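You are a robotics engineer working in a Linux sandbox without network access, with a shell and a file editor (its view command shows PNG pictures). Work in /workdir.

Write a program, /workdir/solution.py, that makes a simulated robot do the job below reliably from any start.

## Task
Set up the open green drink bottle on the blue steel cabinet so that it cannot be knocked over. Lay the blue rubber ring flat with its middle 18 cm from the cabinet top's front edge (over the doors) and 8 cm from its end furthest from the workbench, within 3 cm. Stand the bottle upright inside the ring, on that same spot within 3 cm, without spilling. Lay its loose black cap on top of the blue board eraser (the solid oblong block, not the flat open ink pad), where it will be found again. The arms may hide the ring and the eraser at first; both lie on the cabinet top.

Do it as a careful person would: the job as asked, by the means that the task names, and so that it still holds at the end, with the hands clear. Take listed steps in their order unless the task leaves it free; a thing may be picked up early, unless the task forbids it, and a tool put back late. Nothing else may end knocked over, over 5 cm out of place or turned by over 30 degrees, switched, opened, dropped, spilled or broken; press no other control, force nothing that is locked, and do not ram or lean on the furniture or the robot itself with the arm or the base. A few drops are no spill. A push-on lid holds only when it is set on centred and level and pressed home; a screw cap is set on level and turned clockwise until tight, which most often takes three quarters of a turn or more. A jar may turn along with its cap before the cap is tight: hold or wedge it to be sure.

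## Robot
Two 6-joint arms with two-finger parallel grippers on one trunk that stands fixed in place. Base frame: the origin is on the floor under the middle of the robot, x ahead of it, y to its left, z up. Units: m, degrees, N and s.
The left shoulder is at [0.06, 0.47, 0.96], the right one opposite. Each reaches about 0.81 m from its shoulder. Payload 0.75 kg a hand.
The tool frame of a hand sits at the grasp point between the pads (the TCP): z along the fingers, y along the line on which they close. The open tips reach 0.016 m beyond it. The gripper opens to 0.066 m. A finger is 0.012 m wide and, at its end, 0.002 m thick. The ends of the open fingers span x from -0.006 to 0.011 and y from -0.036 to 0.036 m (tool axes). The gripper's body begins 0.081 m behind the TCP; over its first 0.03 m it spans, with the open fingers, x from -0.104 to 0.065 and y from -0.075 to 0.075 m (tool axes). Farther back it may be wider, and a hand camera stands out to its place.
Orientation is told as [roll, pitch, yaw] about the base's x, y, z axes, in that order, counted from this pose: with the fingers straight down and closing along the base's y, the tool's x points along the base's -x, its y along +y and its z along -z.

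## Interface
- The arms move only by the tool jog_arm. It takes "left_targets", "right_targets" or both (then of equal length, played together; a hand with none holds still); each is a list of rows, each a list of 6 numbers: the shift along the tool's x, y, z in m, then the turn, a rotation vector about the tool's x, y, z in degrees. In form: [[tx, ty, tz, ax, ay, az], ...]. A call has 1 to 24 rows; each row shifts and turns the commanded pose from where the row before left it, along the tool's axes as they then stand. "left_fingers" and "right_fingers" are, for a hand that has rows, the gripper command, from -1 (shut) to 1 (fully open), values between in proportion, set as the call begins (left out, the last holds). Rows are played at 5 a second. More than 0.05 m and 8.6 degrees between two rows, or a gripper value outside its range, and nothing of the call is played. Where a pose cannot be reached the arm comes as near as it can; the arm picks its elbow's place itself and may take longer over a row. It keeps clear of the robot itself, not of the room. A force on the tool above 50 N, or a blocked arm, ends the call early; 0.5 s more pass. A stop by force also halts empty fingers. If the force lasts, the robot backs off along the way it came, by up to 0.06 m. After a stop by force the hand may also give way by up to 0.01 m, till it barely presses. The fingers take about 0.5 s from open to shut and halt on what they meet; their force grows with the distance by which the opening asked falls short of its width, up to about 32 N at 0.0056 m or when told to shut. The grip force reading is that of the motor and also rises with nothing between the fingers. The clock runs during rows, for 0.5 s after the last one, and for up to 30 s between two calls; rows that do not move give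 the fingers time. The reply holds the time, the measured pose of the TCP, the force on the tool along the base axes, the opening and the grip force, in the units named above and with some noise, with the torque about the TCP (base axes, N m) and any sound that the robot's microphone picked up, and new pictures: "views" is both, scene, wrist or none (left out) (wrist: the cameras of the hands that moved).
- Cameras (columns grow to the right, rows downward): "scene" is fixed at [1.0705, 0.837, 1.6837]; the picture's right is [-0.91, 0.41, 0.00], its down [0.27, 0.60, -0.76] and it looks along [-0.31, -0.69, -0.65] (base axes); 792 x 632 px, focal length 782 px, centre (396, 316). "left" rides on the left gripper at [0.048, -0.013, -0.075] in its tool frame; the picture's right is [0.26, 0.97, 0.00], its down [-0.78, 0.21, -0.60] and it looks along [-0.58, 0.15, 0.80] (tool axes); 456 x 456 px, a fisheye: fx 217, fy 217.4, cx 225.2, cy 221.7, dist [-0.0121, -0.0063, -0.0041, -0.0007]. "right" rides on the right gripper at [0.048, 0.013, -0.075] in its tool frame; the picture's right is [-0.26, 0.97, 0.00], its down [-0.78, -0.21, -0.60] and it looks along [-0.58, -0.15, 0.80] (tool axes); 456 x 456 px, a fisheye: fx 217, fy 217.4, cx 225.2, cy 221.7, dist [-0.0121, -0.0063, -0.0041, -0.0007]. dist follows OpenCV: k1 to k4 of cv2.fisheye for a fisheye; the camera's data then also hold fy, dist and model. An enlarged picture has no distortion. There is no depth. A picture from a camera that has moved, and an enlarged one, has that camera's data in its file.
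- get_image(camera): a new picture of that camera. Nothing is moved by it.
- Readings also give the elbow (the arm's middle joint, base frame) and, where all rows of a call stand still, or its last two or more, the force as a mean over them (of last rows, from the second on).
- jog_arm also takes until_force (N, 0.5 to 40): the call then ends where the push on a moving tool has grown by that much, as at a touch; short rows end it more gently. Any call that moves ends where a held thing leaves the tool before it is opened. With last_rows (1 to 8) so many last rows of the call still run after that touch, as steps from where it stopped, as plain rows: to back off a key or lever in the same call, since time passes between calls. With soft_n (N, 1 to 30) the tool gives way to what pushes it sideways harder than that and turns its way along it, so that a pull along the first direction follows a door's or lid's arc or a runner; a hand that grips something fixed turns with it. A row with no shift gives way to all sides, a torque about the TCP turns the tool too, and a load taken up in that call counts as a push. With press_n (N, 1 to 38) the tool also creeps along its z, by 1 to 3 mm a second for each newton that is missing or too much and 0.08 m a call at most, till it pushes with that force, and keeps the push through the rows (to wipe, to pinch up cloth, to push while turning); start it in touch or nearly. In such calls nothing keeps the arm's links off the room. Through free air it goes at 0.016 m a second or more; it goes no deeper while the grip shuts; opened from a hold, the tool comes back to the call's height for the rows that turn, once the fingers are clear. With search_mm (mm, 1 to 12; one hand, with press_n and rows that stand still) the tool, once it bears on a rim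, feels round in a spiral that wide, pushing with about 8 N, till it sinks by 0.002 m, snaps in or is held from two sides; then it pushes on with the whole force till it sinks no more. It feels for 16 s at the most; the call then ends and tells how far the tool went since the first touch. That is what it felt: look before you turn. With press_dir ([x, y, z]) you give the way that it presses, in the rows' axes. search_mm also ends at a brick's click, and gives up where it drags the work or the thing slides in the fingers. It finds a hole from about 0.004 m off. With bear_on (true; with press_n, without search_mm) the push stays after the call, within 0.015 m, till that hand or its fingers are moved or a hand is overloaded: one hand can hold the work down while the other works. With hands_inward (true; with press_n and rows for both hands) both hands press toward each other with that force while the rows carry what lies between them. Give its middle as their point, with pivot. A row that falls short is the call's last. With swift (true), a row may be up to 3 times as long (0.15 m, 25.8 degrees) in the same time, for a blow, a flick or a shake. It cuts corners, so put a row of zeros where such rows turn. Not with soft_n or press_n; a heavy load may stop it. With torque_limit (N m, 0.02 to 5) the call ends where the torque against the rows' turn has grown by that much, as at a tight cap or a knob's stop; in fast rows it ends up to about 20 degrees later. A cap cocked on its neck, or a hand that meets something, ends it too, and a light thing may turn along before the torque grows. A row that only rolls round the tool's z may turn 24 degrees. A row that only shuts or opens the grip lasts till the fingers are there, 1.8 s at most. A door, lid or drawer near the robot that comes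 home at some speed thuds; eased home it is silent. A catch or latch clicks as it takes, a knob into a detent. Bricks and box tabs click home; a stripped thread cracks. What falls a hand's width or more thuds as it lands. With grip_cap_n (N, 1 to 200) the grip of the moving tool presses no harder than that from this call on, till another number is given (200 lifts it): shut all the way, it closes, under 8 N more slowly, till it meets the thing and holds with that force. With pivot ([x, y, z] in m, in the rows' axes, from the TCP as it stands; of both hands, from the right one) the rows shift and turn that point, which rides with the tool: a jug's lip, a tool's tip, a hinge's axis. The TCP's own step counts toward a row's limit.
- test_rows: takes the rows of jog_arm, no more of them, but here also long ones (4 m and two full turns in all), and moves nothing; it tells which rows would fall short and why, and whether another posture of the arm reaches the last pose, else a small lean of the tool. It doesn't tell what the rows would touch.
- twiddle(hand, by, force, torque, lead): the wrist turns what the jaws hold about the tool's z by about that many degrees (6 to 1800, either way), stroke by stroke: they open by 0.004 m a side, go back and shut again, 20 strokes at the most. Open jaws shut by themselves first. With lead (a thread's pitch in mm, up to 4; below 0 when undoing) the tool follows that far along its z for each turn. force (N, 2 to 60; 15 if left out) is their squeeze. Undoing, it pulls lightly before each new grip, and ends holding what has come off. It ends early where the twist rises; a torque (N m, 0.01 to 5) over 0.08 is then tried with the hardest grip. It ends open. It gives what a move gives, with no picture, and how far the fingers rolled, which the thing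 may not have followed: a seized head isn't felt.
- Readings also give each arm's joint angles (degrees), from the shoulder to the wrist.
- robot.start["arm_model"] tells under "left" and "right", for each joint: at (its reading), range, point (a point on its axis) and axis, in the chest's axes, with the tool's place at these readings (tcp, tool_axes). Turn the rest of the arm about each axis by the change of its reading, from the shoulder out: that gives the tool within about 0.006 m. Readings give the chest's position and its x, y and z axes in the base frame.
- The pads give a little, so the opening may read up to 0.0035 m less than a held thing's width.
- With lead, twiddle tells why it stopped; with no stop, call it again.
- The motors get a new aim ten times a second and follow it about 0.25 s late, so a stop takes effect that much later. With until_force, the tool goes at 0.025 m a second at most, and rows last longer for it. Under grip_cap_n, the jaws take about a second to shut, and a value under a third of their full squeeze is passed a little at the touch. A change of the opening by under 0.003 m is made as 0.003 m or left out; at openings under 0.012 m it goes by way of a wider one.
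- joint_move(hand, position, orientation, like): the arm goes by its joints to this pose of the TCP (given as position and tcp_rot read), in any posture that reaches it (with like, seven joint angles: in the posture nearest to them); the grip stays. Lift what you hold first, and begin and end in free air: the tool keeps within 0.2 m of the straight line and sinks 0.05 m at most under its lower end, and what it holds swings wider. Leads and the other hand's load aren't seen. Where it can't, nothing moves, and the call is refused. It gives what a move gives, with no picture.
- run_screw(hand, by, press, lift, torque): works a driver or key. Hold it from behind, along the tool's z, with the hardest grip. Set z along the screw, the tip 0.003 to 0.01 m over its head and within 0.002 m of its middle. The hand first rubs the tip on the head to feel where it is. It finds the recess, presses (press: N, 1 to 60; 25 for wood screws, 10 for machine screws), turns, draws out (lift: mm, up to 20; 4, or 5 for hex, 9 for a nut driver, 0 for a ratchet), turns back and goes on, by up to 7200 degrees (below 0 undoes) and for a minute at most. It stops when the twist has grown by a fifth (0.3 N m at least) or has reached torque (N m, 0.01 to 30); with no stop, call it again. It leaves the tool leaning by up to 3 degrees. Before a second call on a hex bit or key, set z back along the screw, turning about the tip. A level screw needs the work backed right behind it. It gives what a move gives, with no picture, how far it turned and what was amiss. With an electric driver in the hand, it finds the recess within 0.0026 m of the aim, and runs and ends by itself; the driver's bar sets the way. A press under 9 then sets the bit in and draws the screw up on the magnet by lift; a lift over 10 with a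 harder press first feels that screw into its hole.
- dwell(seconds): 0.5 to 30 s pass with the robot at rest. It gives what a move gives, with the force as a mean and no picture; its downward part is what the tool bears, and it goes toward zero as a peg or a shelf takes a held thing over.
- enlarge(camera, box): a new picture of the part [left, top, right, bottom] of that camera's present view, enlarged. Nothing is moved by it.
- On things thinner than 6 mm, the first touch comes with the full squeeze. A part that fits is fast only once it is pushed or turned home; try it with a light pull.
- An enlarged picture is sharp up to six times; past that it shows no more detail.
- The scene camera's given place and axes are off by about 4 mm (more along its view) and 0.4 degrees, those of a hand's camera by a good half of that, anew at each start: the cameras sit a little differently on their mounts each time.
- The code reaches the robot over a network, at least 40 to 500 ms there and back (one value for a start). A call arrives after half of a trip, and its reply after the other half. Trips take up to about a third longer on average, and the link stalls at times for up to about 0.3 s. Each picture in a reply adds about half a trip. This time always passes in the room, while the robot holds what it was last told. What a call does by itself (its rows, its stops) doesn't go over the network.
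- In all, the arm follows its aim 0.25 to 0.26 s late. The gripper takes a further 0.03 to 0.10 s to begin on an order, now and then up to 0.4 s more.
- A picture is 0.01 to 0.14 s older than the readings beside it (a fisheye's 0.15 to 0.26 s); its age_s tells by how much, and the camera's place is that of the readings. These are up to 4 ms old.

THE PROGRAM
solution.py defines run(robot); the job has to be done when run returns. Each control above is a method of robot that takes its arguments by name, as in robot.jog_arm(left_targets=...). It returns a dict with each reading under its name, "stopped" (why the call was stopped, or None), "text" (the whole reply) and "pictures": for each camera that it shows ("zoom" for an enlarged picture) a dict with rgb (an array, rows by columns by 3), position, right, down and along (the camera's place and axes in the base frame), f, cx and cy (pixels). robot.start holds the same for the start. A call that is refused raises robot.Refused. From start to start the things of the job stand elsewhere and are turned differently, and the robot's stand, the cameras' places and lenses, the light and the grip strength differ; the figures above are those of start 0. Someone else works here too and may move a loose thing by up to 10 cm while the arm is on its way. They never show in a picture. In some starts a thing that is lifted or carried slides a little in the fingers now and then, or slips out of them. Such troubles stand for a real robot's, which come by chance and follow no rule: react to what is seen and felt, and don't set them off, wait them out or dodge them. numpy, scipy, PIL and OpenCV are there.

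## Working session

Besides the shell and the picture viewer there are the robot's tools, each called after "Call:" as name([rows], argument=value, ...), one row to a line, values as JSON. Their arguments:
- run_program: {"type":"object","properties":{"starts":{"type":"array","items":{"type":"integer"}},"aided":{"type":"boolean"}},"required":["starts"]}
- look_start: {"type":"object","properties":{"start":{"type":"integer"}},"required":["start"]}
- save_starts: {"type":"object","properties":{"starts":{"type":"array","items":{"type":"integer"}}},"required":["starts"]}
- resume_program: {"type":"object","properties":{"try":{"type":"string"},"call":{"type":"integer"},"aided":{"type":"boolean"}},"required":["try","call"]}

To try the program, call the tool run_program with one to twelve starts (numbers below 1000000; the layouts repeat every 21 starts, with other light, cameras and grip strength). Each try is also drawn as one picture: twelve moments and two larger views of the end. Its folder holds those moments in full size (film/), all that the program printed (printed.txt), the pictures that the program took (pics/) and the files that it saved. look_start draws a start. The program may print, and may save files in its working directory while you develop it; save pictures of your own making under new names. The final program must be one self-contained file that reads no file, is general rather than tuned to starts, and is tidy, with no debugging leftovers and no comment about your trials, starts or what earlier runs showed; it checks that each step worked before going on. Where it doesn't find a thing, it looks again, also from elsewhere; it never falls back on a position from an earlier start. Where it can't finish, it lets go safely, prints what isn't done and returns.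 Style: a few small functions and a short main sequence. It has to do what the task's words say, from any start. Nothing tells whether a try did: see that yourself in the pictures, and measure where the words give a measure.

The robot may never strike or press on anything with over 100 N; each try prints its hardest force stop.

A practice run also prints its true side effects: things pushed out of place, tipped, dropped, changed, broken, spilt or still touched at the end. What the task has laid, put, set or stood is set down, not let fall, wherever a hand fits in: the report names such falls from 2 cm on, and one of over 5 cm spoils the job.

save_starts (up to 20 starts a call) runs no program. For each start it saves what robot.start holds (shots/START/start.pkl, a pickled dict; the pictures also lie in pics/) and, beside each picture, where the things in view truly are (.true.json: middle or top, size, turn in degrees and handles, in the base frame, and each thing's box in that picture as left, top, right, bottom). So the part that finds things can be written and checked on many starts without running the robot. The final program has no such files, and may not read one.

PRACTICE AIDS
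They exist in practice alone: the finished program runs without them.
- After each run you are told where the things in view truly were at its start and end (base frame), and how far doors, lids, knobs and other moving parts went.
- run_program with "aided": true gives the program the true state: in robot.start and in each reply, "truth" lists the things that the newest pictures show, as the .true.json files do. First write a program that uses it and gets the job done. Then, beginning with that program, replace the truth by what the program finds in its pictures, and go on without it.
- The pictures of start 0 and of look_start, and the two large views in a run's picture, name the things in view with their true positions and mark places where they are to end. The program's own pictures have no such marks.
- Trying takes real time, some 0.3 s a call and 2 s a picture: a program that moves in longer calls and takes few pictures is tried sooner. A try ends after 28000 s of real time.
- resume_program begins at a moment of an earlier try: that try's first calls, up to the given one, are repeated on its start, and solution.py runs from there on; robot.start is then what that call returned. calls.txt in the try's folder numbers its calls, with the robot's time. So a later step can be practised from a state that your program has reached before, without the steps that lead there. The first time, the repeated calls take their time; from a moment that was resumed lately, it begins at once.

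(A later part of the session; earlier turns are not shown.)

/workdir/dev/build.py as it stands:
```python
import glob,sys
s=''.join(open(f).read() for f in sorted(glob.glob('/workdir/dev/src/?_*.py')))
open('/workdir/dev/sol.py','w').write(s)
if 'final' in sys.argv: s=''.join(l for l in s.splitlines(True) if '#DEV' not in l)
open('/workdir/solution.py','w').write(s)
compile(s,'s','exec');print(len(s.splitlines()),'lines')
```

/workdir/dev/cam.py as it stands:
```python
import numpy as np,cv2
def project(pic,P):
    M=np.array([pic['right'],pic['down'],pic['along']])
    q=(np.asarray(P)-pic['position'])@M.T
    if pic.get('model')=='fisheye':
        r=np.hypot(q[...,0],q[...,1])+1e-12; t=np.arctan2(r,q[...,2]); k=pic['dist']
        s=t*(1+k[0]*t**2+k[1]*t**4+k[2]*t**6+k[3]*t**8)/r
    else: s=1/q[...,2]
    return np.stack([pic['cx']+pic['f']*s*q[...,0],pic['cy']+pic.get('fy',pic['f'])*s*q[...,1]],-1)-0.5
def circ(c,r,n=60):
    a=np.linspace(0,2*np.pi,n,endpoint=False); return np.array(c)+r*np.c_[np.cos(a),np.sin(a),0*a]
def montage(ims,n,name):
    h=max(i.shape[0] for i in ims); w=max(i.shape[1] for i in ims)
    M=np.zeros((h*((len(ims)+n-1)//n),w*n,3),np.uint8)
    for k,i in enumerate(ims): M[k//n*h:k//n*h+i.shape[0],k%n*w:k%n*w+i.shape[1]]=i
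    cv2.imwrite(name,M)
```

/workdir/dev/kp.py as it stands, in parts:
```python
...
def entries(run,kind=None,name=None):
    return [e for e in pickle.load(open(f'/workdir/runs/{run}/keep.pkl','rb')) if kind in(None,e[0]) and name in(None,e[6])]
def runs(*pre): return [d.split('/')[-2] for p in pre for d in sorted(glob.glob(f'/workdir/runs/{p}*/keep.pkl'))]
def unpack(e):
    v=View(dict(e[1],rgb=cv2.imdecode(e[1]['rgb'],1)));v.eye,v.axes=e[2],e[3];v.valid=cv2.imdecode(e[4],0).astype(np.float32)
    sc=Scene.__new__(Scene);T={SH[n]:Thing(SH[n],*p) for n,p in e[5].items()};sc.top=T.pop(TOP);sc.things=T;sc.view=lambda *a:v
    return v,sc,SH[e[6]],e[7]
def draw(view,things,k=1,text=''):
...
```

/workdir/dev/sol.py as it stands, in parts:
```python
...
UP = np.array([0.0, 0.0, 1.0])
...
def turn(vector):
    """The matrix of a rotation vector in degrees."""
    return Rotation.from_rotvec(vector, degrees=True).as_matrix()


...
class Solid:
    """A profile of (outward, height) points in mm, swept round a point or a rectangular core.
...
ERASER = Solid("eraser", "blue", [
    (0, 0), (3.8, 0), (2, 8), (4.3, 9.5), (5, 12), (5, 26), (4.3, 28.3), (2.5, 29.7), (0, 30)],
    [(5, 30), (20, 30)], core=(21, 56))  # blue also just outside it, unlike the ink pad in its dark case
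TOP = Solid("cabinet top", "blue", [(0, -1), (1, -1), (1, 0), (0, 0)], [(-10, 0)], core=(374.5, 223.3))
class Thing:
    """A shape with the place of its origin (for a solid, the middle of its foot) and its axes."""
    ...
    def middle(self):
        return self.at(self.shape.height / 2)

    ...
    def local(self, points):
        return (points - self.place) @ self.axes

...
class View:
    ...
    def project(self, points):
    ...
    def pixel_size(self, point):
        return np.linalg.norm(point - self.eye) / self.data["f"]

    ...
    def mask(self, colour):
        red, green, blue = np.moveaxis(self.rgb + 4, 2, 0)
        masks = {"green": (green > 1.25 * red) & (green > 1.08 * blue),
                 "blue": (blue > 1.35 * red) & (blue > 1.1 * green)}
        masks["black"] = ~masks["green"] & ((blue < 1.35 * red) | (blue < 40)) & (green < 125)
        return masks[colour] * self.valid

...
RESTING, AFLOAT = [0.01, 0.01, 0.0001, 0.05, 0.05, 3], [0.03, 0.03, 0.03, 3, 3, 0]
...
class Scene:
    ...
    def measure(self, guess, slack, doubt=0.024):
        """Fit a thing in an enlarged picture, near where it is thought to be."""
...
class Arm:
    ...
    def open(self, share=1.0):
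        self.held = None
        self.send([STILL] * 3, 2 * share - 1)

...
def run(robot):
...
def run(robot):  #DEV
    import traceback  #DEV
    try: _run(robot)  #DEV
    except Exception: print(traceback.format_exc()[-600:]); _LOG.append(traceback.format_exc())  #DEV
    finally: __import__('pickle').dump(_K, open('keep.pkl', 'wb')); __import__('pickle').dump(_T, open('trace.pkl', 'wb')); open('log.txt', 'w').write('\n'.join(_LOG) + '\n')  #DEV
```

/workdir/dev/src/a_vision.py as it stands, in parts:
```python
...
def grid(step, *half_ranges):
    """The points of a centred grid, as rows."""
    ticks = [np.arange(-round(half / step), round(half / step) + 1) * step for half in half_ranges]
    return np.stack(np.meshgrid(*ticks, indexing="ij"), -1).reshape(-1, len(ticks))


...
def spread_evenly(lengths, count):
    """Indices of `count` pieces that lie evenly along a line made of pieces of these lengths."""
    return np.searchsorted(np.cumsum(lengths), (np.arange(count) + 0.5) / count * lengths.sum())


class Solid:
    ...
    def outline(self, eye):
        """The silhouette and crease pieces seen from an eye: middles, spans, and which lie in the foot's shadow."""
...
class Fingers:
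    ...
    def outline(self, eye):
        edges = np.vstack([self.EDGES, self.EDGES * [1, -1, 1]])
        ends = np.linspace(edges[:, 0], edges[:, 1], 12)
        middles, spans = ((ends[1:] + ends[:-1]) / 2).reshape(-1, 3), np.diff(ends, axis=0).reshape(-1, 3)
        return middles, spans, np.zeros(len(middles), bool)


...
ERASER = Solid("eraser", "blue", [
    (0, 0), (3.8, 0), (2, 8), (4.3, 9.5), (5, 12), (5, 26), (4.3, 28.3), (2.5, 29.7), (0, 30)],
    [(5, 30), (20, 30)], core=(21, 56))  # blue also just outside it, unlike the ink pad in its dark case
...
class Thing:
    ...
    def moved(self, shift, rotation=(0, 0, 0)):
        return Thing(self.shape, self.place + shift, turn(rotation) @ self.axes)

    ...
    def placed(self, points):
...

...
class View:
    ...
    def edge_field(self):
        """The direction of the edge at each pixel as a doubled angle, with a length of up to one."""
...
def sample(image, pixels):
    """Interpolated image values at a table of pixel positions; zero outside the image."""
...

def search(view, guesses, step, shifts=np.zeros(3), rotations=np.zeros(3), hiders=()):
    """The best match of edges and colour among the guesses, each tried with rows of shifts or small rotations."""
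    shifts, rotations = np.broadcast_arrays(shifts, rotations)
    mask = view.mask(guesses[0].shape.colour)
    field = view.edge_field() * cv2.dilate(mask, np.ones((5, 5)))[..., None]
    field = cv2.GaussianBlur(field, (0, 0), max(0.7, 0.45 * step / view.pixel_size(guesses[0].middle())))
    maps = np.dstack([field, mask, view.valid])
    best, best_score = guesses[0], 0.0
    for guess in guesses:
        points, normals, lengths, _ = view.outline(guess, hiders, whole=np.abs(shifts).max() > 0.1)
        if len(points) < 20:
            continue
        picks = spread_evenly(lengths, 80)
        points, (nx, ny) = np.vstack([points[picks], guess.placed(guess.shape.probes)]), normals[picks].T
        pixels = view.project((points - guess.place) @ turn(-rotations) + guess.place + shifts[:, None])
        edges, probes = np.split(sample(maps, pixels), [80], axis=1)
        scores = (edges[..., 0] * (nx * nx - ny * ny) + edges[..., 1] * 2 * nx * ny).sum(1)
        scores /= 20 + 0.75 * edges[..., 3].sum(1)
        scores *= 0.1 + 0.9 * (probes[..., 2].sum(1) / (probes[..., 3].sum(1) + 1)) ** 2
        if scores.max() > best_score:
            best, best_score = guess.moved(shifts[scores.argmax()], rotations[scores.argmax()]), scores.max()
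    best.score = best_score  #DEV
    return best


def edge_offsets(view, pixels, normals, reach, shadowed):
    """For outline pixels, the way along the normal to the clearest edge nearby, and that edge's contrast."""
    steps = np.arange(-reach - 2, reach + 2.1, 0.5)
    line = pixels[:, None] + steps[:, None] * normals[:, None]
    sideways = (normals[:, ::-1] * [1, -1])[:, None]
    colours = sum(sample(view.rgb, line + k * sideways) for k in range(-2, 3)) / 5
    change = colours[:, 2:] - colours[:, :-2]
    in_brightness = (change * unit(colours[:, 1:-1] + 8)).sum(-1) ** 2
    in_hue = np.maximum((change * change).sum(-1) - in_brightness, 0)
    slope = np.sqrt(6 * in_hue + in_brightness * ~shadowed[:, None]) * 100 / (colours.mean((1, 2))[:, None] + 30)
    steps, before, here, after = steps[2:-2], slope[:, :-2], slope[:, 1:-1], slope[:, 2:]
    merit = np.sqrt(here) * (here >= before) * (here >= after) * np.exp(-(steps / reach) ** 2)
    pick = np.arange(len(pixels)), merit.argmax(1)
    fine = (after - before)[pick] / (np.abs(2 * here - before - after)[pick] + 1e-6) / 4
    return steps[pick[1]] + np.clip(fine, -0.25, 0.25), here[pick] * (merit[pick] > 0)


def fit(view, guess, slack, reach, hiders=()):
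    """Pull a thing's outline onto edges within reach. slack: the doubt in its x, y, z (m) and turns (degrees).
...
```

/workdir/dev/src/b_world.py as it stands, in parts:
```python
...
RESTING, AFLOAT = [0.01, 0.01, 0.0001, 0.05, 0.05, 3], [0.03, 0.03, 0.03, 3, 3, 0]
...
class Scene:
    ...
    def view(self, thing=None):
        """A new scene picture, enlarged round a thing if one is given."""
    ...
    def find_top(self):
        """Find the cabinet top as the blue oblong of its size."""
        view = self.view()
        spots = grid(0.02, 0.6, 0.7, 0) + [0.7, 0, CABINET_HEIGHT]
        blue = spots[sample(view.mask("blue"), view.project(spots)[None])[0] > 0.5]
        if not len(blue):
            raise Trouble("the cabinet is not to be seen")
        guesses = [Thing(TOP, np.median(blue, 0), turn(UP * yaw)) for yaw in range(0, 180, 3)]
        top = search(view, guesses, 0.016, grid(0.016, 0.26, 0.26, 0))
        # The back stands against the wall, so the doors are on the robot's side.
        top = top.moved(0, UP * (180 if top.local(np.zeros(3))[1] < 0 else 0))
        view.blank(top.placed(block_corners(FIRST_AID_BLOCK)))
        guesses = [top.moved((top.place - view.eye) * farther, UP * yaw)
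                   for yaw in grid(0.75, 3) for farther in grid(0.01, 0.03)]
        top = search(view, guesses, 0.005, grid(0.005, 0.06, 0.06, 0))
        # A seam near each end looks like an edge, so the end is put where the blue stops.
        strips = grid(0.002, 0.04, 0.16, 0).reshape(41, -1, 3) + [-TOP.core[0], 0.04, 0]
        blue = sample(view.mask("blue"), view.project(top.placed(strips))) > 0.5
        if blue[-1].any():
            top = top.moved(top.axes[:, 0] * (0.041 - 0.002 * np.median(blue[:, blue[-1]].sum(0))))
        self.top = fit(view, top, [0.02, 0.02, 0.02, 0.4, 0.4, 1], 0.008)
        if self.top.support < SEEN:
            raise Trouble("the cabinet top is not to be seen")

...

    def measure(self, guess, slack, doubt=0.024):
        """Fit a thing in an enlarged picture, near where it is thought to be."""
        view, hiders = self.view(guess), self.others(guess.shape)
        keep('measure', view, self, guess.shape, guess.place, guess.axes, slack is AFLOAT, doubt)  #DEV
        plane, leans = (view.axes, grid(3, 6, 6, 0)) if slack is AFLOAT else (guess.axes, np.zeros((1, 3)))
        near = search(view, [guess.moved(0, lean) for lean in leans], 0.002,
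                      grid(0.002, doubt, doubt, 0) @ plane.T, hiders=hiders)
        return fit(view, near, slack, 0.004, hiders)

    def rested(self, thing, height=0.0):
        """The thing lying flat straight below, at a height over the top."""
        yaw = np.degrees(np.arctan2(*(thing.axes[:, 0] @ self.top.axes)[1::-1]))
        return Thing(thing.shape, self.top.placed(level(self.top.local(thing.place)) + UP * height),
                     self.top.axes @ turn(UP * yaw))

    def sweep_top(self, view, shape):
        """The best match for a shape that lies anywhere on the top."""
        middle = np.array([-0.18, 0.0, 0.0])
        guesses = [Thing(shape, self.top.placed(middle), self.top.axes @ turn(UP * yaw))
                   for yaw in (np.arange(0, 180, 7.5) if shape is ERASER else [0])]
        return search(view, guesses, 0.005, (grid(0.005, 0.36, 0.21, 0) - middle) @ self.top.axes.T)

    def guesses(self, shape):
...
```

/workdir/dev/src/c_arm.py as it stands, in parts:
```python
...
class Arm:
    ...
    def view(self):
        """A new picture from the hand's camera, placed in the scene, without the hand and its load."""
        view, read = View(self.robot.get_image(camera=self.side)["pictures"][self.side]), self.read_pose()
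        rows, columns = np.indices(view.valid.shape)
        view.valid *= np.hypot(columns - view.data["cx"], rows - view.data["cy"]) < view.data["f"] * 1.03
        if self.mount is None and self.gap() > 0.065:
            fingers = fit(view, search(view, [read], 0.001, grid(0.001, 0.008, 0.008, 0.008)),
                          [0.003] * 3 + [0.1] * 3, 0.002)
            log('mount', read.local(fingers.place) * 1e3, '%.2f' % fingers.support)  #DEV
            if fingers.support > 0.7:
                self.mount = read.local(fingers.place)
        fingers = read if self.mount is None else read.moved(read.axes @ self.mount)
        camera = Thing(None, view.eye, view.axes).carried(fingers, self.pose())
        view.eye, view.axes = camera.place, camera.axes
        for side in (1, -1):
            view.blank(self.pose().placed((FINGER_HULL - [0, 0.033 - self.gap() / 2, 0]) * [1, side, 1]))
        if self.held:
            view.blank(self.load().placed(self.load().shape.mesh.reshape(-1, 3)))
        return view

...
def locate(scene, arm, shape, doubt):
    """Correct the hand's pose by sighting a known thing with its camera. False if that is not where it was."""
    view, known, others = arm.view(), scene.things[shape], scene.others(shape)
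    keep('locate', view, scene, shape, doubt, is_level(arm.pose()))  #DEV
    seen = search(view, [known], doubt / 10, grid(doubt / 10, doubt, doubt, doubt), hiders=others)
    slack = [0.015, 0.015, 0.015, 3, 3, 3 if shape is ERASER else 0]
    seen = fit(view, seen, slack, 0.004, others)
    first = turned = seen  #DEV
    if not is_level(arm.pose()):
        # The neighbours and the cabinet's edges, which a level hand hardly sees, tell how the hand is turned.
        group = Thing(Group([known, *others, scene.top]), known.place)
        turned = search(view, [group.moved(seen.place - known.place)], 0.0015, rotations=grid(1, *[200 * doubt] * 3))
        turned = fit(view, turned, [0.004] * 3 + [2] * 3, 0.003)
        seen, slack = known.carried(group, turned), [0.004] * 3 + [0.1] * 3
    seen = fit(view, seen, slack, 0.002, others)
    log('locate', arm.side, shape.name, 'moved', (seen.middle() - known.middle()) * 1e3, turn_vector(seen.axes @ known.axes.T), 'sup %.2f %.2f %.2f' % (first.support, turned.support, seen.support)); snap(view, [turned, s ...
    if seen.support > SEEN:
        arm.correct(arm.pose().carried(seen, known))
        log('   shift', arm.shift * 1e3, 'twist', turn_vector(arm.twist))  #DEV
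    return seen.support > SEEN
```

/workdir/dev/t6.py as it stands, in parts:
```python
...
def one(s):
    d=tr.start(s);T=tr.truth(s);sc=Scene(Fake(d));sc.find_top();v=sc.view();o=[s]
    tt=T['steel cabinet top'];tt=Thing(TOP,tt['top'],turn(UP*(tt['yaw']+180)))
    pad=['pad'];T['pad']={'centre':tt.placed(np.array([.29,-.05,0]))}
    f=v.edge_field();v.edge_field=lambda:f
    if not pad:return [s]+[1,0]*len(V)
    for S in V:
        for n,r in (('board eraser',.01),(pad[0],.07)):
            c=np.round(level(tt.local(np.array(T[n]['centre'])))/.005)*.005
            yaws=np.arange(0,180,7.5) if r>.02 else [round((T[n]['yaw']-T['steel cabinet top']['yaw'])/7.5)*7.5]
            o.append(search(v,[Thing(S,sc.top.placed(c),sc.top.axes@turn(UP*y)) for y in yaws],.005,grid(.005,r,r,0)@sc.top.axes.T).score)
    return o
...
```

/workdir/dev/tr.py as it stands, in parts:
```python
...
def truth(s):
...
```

```bash
cd /workdir/dev && grep -c truth ../runs/01[12]*/log.txt; grep truth ../runs/012_start13/log.txt | head -3; cat ../runs/012_start15/log.txt | head -20; cat tr.py t2.py
```

```text
../runs/011_start4/log.txt:15
../runs/011_start5/log.txt:15
../runs/011_start7/log.txt:15
../runs/011_start8/log.txt:15
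../runs/012_start10/log.txt:17
../runs/012_start11/log.txt:17
../runs/012_start12/log.txt:16
../runs/012_start13/log.txt:24
../runs/012_start14/log.txt:16
../runs/012_start15/log.txt:0
../runs/012_start16/log.txt:22
../runs/012_start17/log.txt:33
../runs/012_start18/log.txt:17
../runs/012_start19/log.txt:16
   truth ring [-214.5  -69.5   11. ] t0 ttle [-333.1  192.5   94. ] t0 lid [-209.8  182.7    8. ] t0 aser [-59.5 112.5  15. ] t0
   truth ring [-214.5  -69.5   11. ] t0 ttle [-333.1  192.5   94. ] t0 lid [-209.8  182.7    8. ] t0 aser [-59.5 112.5  15. ] t0
   truth ring [-214.5  -69.5   11. ] t0 ttle [-333.1  192.5   94. ] t0 lid [-209.8  182.7    8. ] t0 aser [-59.5 112.5  15. ] t0
  . 1.4 l n0 miss [-127.    35.7   60.5] at [ 185.5  202.6 1153.3] q [ 65 -15   0  89   0  98   0] F [  6 -12  10] gap 65.9 
  . 3.0 r n0 miss [ -95.9 -131.3   61.2] at [ 185.1 -203.3 1152.8] q [ 65 -15   0  89   0  98   0] F [ 5 11 10] gap 65.9 
find bottle [396.6  65.2 883.7] lean 0.4 sup 0.85 sc 0.56 [-343.2  177.2   -0. ]
find bottle [392.9  62.5 881.2] lean 0.3 sup 0.94 sc 0.53 [-344.9  178.1   -0. ]
find eraser [630.5 121.  882.4] lean 0.4 sup 0.37 sc 0.36 [-148.5   32.1    0. ]
TROUBLE the eraser is not to be seen
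find bottle [392.9  62.5 881.2] lean 0.3 sup 0.94 sc 0.53 [-344.9  178.1   -0. ]
find eraser [630.5 121.  882.4] lean 0.4 sup 0.34 sc 0.37 [-148.5   32.1    0. ]
TROUBLE the eraser is not to be seen
find bottle [392.9  62.5 881.2] lean 0.3 sup 0.93 sc 0.53 [-344.9  178.1   -0. ]
find eraser [630.5 121.  882.4] lean 0.4 sup 0.36 sc 0.36 [-148.6   32.     0. ]
TROUBLE the eraser is not to be seen
find bottle [392.9  62.5 881.2] lean 0.3 sup 0.94 sc 0.53 [-344.9  178.1   -0. ]
find eraser [630.6 121.  882.4] lean 0.4 sup 0.37 sc 0.37 [-148.5   32.1    0. ]
TROUBLE the eraser is not to be seen
find bottle [392.9  62.5 881.2] lean 0.3 sup 0.93 sc 0.53 [-344.9  178.1   -0. ]
find eraser [630.5 121.  882.4] lean 0.4 sup 0.38 sc 0.37 [-148.6   32.1    0. ]
TROUBLE the eraser is not to be seen
find bottle [392.9  62.5 881.2] lean 0.3 sup 0.94 sc 0.52 [-344.9  178.2   -0. ]
find eraser [630.5 121.  882.4] lean 0.4 sup 0.36 sc 0.37 [-148.6   32.1    0. ]
import json,sys,pickle,numpy as np,os
def truth(s):
    T={}
    for c in ('left','right','scene'):
        for t in json.load(open(f'/workdir/shots/{s}/pics/000_{c}.true.json'))['things']: T[t['name']]=t
    return T
def start(s): return pickle.load(open(f'/workdir/shots/{s}/start.pkl','rb'))
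def all_starts(): return sorted(int(x) for x in os.listdir('/workdir/shots'))
if __name__=='__main__':
  for s in all_starts():
    T=truth(s); d=start(s)
    print(s,d['left_position'],d['right_position'],d['left_tcp_rot'])
    for n,t in T.items(): print('    ',n,t.get('centre',t.get('top')),t['size'],t['yaw'],t.get('tilt'),t.get('foot_top_z'))
from t1 import *
import tr,sol
from multiprocessing import Pool
cv2.setNumThreads(1); sol.log=lambda *a:None
class Fake:
    def __init__(s,d):s.start=d
    def get_image(s,camera):return s.start
    def enlarge(s,camera,box):
        p=dict(s.start['pictures']['scene']);k=632/(box[3]-box[1]);c=np.array([box[0]+box[2],box[1]+box[3]])/2
        o=np.array([396,316])-k*c
        p['rgb']=cv2.warpAffine(p['rgb'],np.array([[k,0,o[0]+k/2-.5],[0,k,o[1]+k/2-.5]]),(792,632),flags=cv2.INTER_CUBIC)
        p['f']*=k;p['cx']=p['cx']*k+o[0];p['cy']=p['cy']*k+o[1]
        return {'pictures':{'zoom':p}}
def one(s):
    d=tr.start(s);T=tr.truth(s);t0=time.time();sc=Scene(Fake(d));sol.SEEN=0.0
    try:sc.find_top()
    except Trouble as e:return s,'%d %s'%(s,e),True,draw(sc.camera,[]),[1]*9
    top=sc.top;tt=T['steel cabinet top'];tt=Thing(TOP,tt['top'],turn(UP*(tt['yaw']+180)))
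    off=sc.things[BOTTLE].middle()-T['drink bottle']['centre'];e=top.placed(RING_SPOT)-off-tt.placed(RING_SPOT)
    o='%d spot %s %.2f lean %.1f bottle %.2f'%(s,e*1e3,top.support,top.lean(),sc.things[BOTTLE].support)
    bad=np.linalg.norm(e)>.009;S_=[np.linalg.norm(e)*10,top.support,top.lean()/100];res=[top];v=sc.view()
    for n,S in (('ball ring',RING),('lid',CAP),('board eraser',ERASER)):
        t=sc.sweep_top(v,S)
        e=(t.place-off-T[n]['centre'])[:2]*1e3;bad|=np.linalg.norm(e)>12
        w=sc.view();w.blank(t.placed(S.mesh.reshape(-1,3)));t2=sc.sweep_top(w,S);S_+=[t.score,t2.score]
        o+=' | %s %s %.2f %.2f'%(S.name,e,t.score,t2.score)
    return s,o+' %.1fs'%(time.time()-t0),bad,draw(v,res),S_
if __name__=='__main__':
    R=Pool(2).map(one,tr.all_starts())
    for r in R[:1]+[r for r in R if r[2]]:print(r[1])
    print(np.sort([r[4] for r in R if not r[2]],0)[[0,1,2,5,35,-3,-2,-1]]*100)
    B=[cv2.resize(r[3],None,fx=.7,fy=.7,interpolation=cv2.INTER_AREA) for r in R if r[2]][:6]
    if B:montage(B,3,'a.png')
```

```bash
cd /workdir/dev && python3 - <<'EOF'
s=open('kp.py').read()
s+='''
import tr
def true_local(run,name):
    T=tr.truth(int(run.split('start')[1])%21);tt=T['steel cabinet top'];tt=Thing(TOP,tt['top'],turn(UP*(tt['yaw']+180)))
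    return tt.local(np.array(T[name]['centre']))*1e3
'''
open('kp.py','w').write(s)
EOF
cat > e1.py <<'EOF'
from kp import *
def one(run):
    E=entries(run,'measure','eraser');T=true_local(run,'board eraser');o=[];rng=np.random.default_rng(1);im=None
    for e in E[:7]:
        v,sc,sh,(p,a,af,doubt)=unpack(e)
        t=sc.measure(Thing(sh,p,a),RESTING,doubt)
        o.append('%.0f/%.0f/%.0f'%(np.linalg.norm(sc.top.local(t.middle())*1e3-T),t.support*100,t.score*100))
        if im is None:
            im=draw(v,[t],.5,run[4:]); m=cv2.resize(v.mask('blue'),im.shape[1::-1])<.5; im2=im.copy(); im2[m]=(0,0,160); im=np.hstack([im,im2])
    return run+' '+' '.join(o),im
if __name__=='__main__':
    R=Pool(2).map(one,runs(*(sys.argv[1:] or ('011','012'))))
    for r in R:print(r[0])
    montage([r[1] for r in R if any(k in r[0] for k in('t8','t13','t15','t17','t12','t19'))],2,'a.png')
EOF
time python3 e1.py
```

```text
011_start4 1/66/55 2/67/61 1/65/60 2/63/37 2/80/41
011_start5 1/68/45 1/68/41 1/68/41 1/55/23 14/51/35
011_start7 1/54/37 1/55/54 1/55/53 6/47/35 3/64/40
011_start8 15/49/43 15/48/45 15/47/44 16/43/29 18/26/39 18/42/38
012_start10 2/57/47 2/61/50 2/60/51 2/60/51 49/31/5 5/67/44
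012_start11 1/59/41 1/59/43 1/59/44 1/59/43 1/62/25 3/70/33
012_start12 2/58/51 2/69/64 2/69/65 2/62/20 2/73/50
012_start13 20/44/45 20/45/46 20/44/46 20/43/48 20/44/47 20/44/48 20/43/48
012_start14 3/64/54 3/67/63 3/67/63 3/63/35 3/82/46
012_start15 11/37/36 11/34/37 11/36/36 11/37/37 11/38/37 11/36/37 11/35/37
012_start16 3/58/46 3/56/55 3/55/55 3/56/55 3/56/55 3/57/31 5/66/42
012_start17 20/70/39 20/68/53 20/71/53 20/71/52 9/56/26 20/71/52 9/53/25
012_start18 2/57/50 2/58/64 2/58/64 2/58/64 2/57/31 4/67/53
012_start19 1/58/53 1/58/60 1/58/60 1/54/27 1/64/51
real	0m7.465s
user	0m13.137s
sys	0m0.647s
```

View /workdir/dev/a.png

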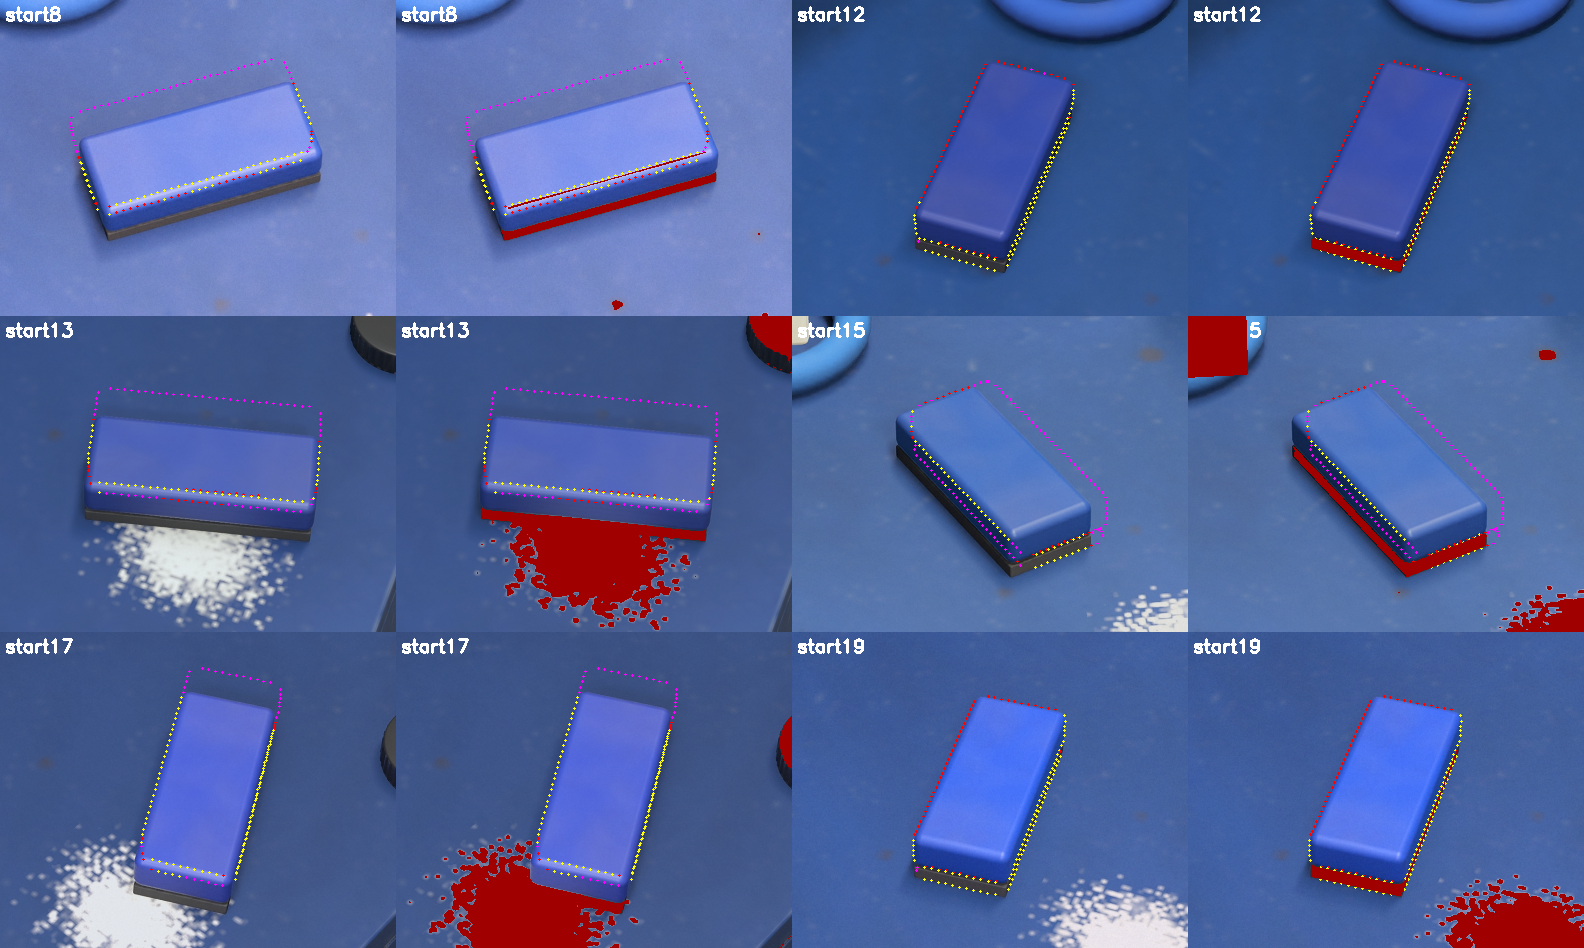

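```bash
cd /workdir/dev && cat > e2.py <<'EOF'
from kp import *
E0=Solid("eraser","blue",ERASER.profile*1000,[(0,30),(4,22)],core=(21,56))
ERASER.probes=E0.probes
def one(run):
    E=entries(run,'measure','eraser');T=true_local(run,'board eraser');o=[];rng=np.random.default_rng(1);im=None
    for e in E[:7]:
        v,sc,sh,(p,a,af,doubt)=unpack(e)
        t=sc.measure(Thing(sh,p,a),RESTING,max(doubt,.03))
        o.append('%.0f/%.0f/%.0f'%(np.linalg.norm(sc.top.local(t.middle())*1e3-T),t.support*100,t.score*100))
        if im is None:
            im=draw(v,[t],1,run[4:])[50:-50,130:-130]
            P,r,c,n=t.dbg;L=t.local(P);out=np.sign(((v.project(P)-v.project(t.middle()))*n).sum(1));r=r*out*v.pixel_size(t.middle())*1e3
            for lo,hi in((-1,2),(2,11),(24,31)):
                for side in (np.abs(L[:,1])<.055,np.abs(L[:,0])<.02):
                    k=(L[:,2]*1e3>lo)&(L[:,2]*1e3<hi)&side&(c>3)
                    o.append('[%5.1f]'%np.median(r[k]) if k.any() else '[     ]')
    return run+' '+' '.join(o),im
if __name__=='__main__':
    R=Pool(2).map(one,runs(*(sys.argv[1:] or ('011','012'))))
    for r in R:print(r[0])
    montage([r[1] for r in R if any(k in r[0] for k in('t8','t13','t15','t17','t7','t19'))],3,'a.png')
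EOF
time python3 e2.py
```

```text
011_start4 1/66/55 [ -0.0] [ -0.1] [  0.0] [     ] [ -0.6] [ -0.1] 2/67/61 1/65/60 27/39/39 4/61/36
011_start5 1/68/52 [  0.1] [ -0.1] [ -0.1] [     ] [ -0.9] [ -0.2] 1/68/52 1/68/51 1/55/32 3/82/34
011_start7 1/54/39 [  0.0] [  0.0] [  0.1] [ -0.1] [ -1.0] [ -0.6] 1/55/58 1/55/58 1/56/39 3/64/40
011_start8 15/49/43 [ -0.4] [  0.1] [  0.0] [     ] [     ] [  0.0] 2/69/57 2/67/57 2/59/34 2/81/34 18/42/30
012_start10 2/57/51 [ -0.0] [  0.1] [     ] [ -0.1] [ -0.4] [ -0.9] 2/61/55 2/60/56 2/60/55 46/30/5 5/67/37
012_start11 1/59/46 [ -0.1] [  0.0] [  0.0] [ -0.0] [ -0.7] [ -0.6] 1/59/49 1/59/49 1/59/49 1/62/30 3/70/30
012_start12 2/58/53 [ -0.1] [  0.1] [     ] [ -0.1] [ -0.4] [ -0.9] 2/69/64 2/69/65 47/50/22 2/73/44
012_start13 20/44/45 [  0.4] [ -0.8] [  0.0] [     ] [     ] [ -0.1] 20/45/46 20/44/46 20/43/48 20/44/47 20/44/48 20/43/48
012_start14 3/64/54 [ -0.0] [ -0.1] [ -0.0] [     ] [ -0.7] [ -0.1] 3/67/63 3/67/63 3/63/35 3/82/40
012_start15 2/57/40 [ -0.1] [  0.0] [  0.0] [  0.1] [ -1.0] [ -0.9] 2/57/40 2/57/40 2/57/40 2/57/40 2/57/40 2/57/40
012_start16 3/58/46 [ -0.0] [  0.1] [  0.1] [ -0.1] [ -1.0] [ -0.7] 3/56/55 3/55/55 3/56/55 3/56/55 3/57/29 5/66/37
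012_start17 3/83/43 [  0.2] [  0.0] [     ] [ -0.0] [ -0.0] [ -0.7] 3/83/54 3/82/53 3/81/53 4/70/24 3/81/53 3/69/17
012_start18 2/57/50 [ -0.2] [  0.0] [  0.1] [  0.1] [ -0.7] [ -0.7] 2/58/64 2/58/64 2/58/64 2/57/32 4/67/43
012_start19 1/58/53 [ -0.1] [  0.0] [     ] [  0.2] [ -0.5] [ -0.7] 1/58/60 1/58/60 1/54/26 1/64/36
real	0m7.408s
user	0m13.002s
sys	0m0.678s
```

View /workdir/dev/a.png

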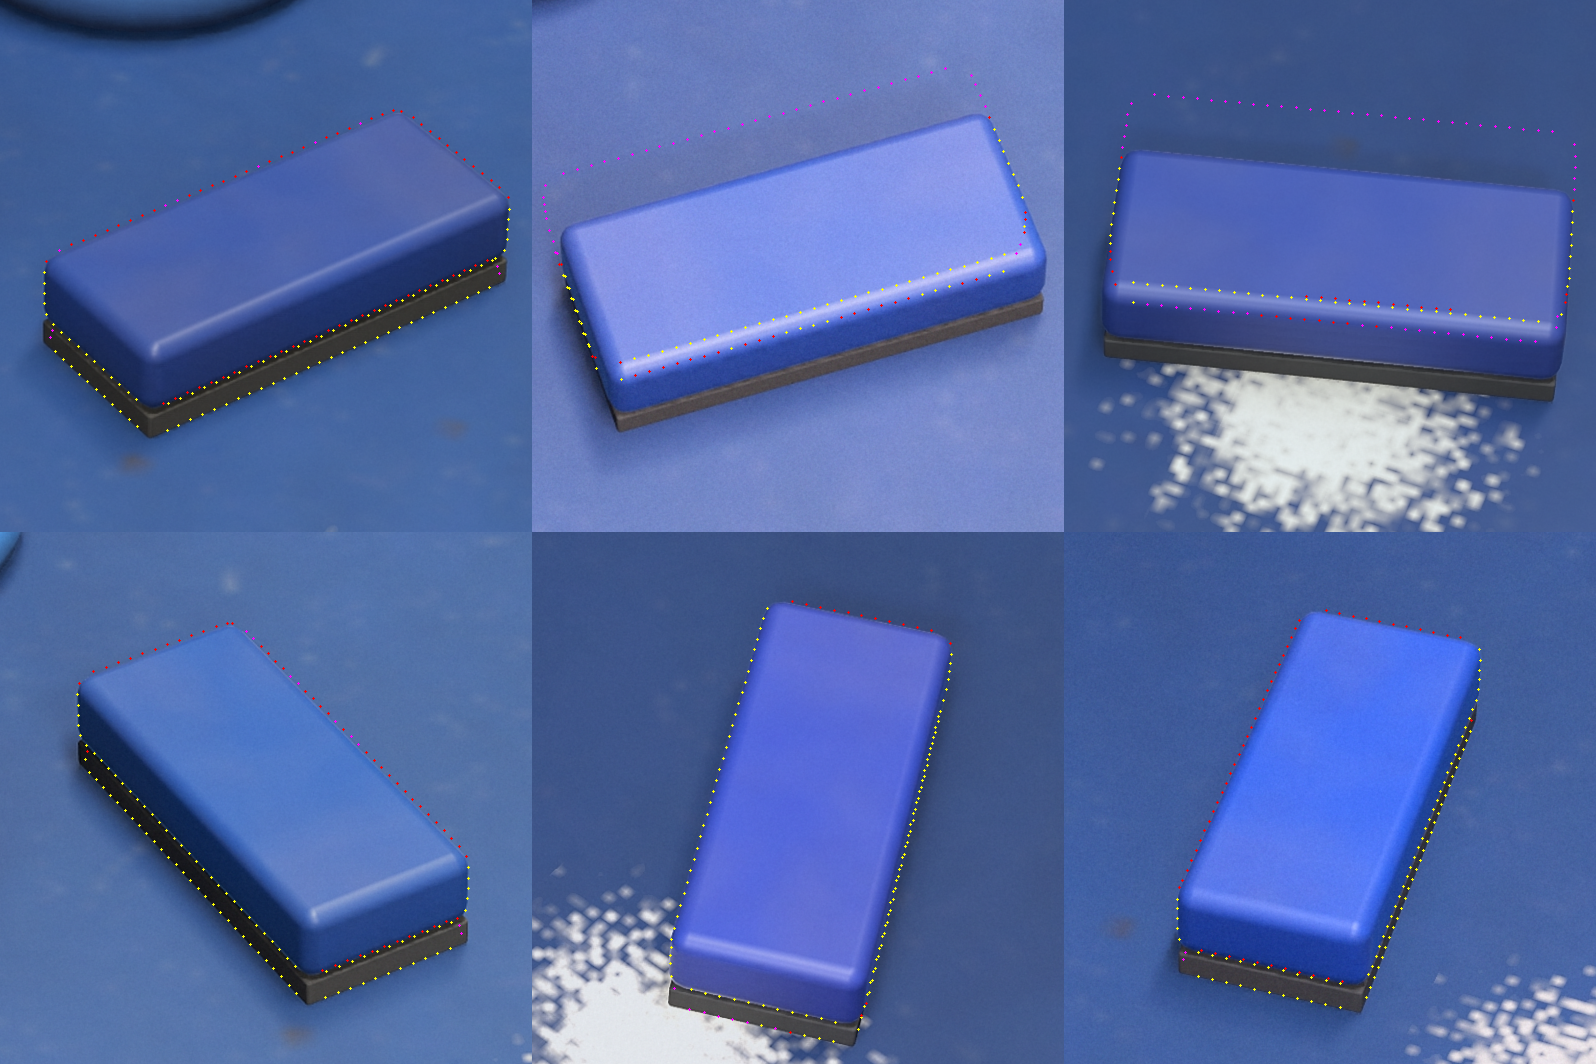

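```bash
cd /workdir/dev && cp -r src src_v1 && python3 - <<'EOF'
import re
p='src/a_vision.py';s=open(p).read()
old=s[s.index('def search('):s.index('def edge_offsets(')]
new='''def search(view, guesses, step, shifts=np.zeros(3), rotations=np.zeros(3), hiders=(), count=1):
    """The best distinct matches of edges and colour among guesses, each tried with rows of shifts or rotations."""
    shifts, rotations = np.broadcast_arrays(shifts, rotations)
    mask, step_px = view.mask(guesses[0].shape.colour), step / view.pixel_size(guesses[0].middle())
    field = view.edge_field() * cv2.dilate(mask, np.ones((5, 5)))[..., None]
    maps = np.dstack([cv2.GaussianBlur(field, (0, 0), max(0.7, 0.45 * step_px)), mask, view.valid])
    scores, centres = np.zeros((len(guesses), len(shifts))), np.zeros((len(guesses), len(shifts), 2))
    for guess, score, centre in zip(guesses, scores, centres):
        points, normals, lengths, _ = view.outline(guess, hiders, whole=np.abs(shifts).max() > 0.1)
        if len(points) < 20:
            continue
        picks = spread_evenly(lengths, 80)
        points, (nx, ny) = np.vstack([points[picks], guess.placed(guess.shape.probes)]), normals[picks].T
        pixels = view.project((points - guess.place) @ turn(-rotations) + guess.place + shifts[:, None])
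        edges, probes = np.split(sample(maps, pixels), [80], axis=1)
        score += (edges[..., 0] * (nx * nx - ny * ny) + edges[..., 1] * 2 * nx * ny).sum(1)
        score /= 20 + 0.75 * edges[..., 3].sum(1)
        score *= 0.1 + 0.9 * (probes[..., 2].sum(1) / (probes[..., 3].sum(1) + 1)) ** 2
        centre += pixels.mean(1)
    matches = []
    for _ in range(count):
        i, j = np.unravel_index(scores.argmax(), scores.shape)
        matches.append(guesses[i].moved(shifts[j], rotations[j]))
        matches[-1].score = scores[i, j]  #DEV
        scores[np.linalg.norm(centres - centres[i, j], axis=-1) < 2 * step_px] = -1
    return matches


'''
s=s.replace(old,new)
s+='''

def best_fit(view, guesses, slack, reach, hiders=()):
    return max((fit(view, guess, slack, reach, hiders) for guess in guesses), key=lambda thing: thing.support)
'''
s=s.replace("(5, 12), (5, 26), (4.3, 28.3), (2.5, 29.7), (0, 30)]","(5, 12), (5, 24.5), (4, 27.4), (2.2, 29), (0, 29.6)]")
open(p,'w').write(s)
p='src/b_world.py';s=open(p).read()
s=s.replace("grid(0.016, 0.26, 0.26, 0))","grid(0.016, 0.26, 0.26, 0))[0]").replace("grid(0.005, 0.06, 0.06, 0))","grid(0.005, 0.06, 0.06, 0))[0]").replace("- middle) @ self.top.axes.T)","- middle) @ self.top.axes.T)[0]")
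old=s[s.index("        plane, leans ="):s.index("    def rested")]
new='''        plane, turns = guess.axes, grid(2.5, 0, 0, 5 if guess.shape is ERASER else 0)
        if slack is AFLOAT:
            plane, turns = view.axes, grid(3, 6, 6, 0)
        matches = search(view, [guess.moved(0, rotation) for rotation in turns], 0.002,
                         grid(0.002, doubt, doubt, 0) @ plane.T, hiders=hiders, count=4)
        return best_fit(view, matches, slack, 0.004, hiders)

'''
s=s.replace(old,new).replace("doubt=0.024","doubt=0.03")
open(p,'w').write(s)
p='src/c_arm.py';s=open(p).read()
s=s.replace("fingers = fit(view, search(view, [read], 0.001, grid(0.001, 0.008, 0.008, 0.008)),\n                          [","fingers = best_fit(view, search(view, [read], 0.001, grid(0.001, 0.008, 0.008, 0.008)),\n                               [")
s=s.replace("doubt, doubt, doubt), hiders=others)","doubt, doubt, doubt), hiders=others)[0]").replace("*[200 * doubt] * 3))","*[200 * doubt] * 3))[0]")
open(p,'w').write(s)
EOF
python3 build.py; time python3 e1.py; python3 e2.py
```

```text
1003 lines
011_start4 2/98/59 2/99/55 2/97/54 2/88/36 2/96/38
011_start5 1/99/48 1/99/41 1/99/41 1/86/25 3/94/30
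011_start7 1/91/53 1/89/59 1/91/59 1/84/36 3/88/42
011_start8 2/91/40 1/92/41 2/97/45 1/86/26 2/95/36 2/95/33
012_start10 2/98/47 2/99/53 2/99/53 2/98/53 2/42/4 5/97/46
012_start11 1/99/45 1/99/48 1/99/48 1/99/47 1/79/26 3/99/33
012_start12 2/97/69 2/97/68 2/97/69 2/60/21 2/96/50
012_start13 2/93/37 2/93/47 2/92/46 2/93/44 2/92/45 2/93/45 2/93/44
012_start14 3/95/56 3/98/60 3/97/59 3/75/29 3/97/43
012_start15 2/92/45 2/95/46 2/92/45 2/90/46 2/94/46 2/95/46 2/93/46
012_start16 3/94/58 3/92/60 3/91/60 3/92/60 3/93/60 3/73/33 5/89/42
012_start17 20/71/46 3/95/48 3/94/48 3/95/48 3/70/23 3/95/48 16/56/21
012_start18 2/96/69 2/96/69 2/96/69 2/96/69 2/77/33 4/95/55
012_start19 1/95/57 1/95/63 1/95/63 1/72/28 1/94/54
011_start4 2/98/59 [  0.0] [  0.0] [  0.0] [     ] [  0.1] [  0.1] 2/99/55 2/97/54 2/88/38 2/96/37
011_start5 1/99/55 [  0.0] [  0.0] [ -0.1] [     ] [ -0.1] [  0.2] 1/99/57 1/99/57 1/86/36 3/94/26
011_start7 1/91/57 [  0.0] [  0.1] [  0.1] [ -0.0] [ -0.1] [  0.2] 1/89/63 1/91/63 1/84/42 3/88/41
011_start8 1/90/58 [  0.1] [  0.1] [ -0.1] [     ] [ -0.0] [  0.3] 1/92/62 2/97/61 1/86/36 2/95/29 2/95/41
012_start10 2/98/51 [  0.0] [  0.0] [     ] [ -0.1] [  0.1] [ -0.1] 2/99/60 2/99/60 2/98/60 2/42/5 5/97/39
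012_start11 1/99/50 [ -0.1] [  0.1] [  0.0] [  0.0] [ -0.0] [  0.1] 1/99/53 1/99/53 1/99/53 1/79/31 3/99/31
012_start12 2/97/69 [ -0.0] [  0.0] [     ] [ -0.1] [  0.0] [ -0.1] 2/97/68 2/97/69 2/60/17 2/96/43
012_start13 2/93/43 [  0.0] [  0.6] [ -0.1] [     ] [ -0.2] [  0.0] 2/93/47 2/92/47 2/93/46 2/92/46 2/93/46 2/93/46
012_start14 3/95/56 [  0.0] [ -0.0] [  0.1] [     ] [  0.1] [  0.1] 3/98/60 3/97/59 3/75/30 3/97/37
012_start15 2/92/57 [ -0.1] [  0.0] [  0.0] [  0.1] [ -0.2] [ -0.0] 2/95/58 2/92/57 2/90/58 2/94/58 2/95/58 2/93/58
012_start16 3/94/58 [ -0.0] [  0.1] [  0.1] [ -0.0] [ -0.1] [  0.1] 3/92/60 3/91/60 3/92/60 3/93/60 3/73/30 5/90/37
012_start17 3/95/54 [  0.3] [  0.1] [     ] [  0.0] [  0.1] [  0.1] 3/95/55 3/94/55 3/95/54 3/70/24 3/95/54 29/68/16
012_start18 2/96/69 [ -0.2] [  0.1] [  0.1] [  0.1] [ -0.0] [  0.1] 2/96/69 2/96/69 2/96/69 2/77/33 4/95/45
012_start19 1/95/57 [ -0.1] [  0.1] [     ] [  0.2] [ -0.1] [  0.0] 1/95/63 1/95/63 1/72/26 1/94/38
real	0m20.201s
user	0m36.151s
sys	0m0.868s
```

```bash
cd /workdir/dev && sed -i 's/for p in (.*)\]$/for p in ([(0,30),(4,22)],[(3,30),(10,40)],[(8,36),(16,46)],[(5,30),(20,30)])]/; s/@sc.top.axes.T).score/@sc.top.axes.T)[0].score/' t6.py && time python3 t6.py
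```

```text
[38. 59. 60. 61. 18. 17. 36. 39.] [1.26 1.16 1.13 1.04 1.03 1.02 1.   1.  ] min [0.48 0.49 0.5 ]
[38. 59. 39. 60. 36. 79. 18. 61.] [0.86 0.84 0.82 0.81 0.77 0.75 0.75 0.74] min [0.48 0.49 0.5 ]
[39. 38. 65. 59. 13. 82. 60. 17.] [0.8  0.72 0.69 0.66 0.64 0.63 0.63 0.62] min [0.48 0.49 0.5 ]
[39. 70. 59. 27. 38.  6. 10. 13.] [0.76 0.74 0.73 0.73 0.71 0.71 0.68 0.68] min [0.47 0.48 0.48]
real	1m47.501s
user	3m30.094s
sys	0m2.602s
```

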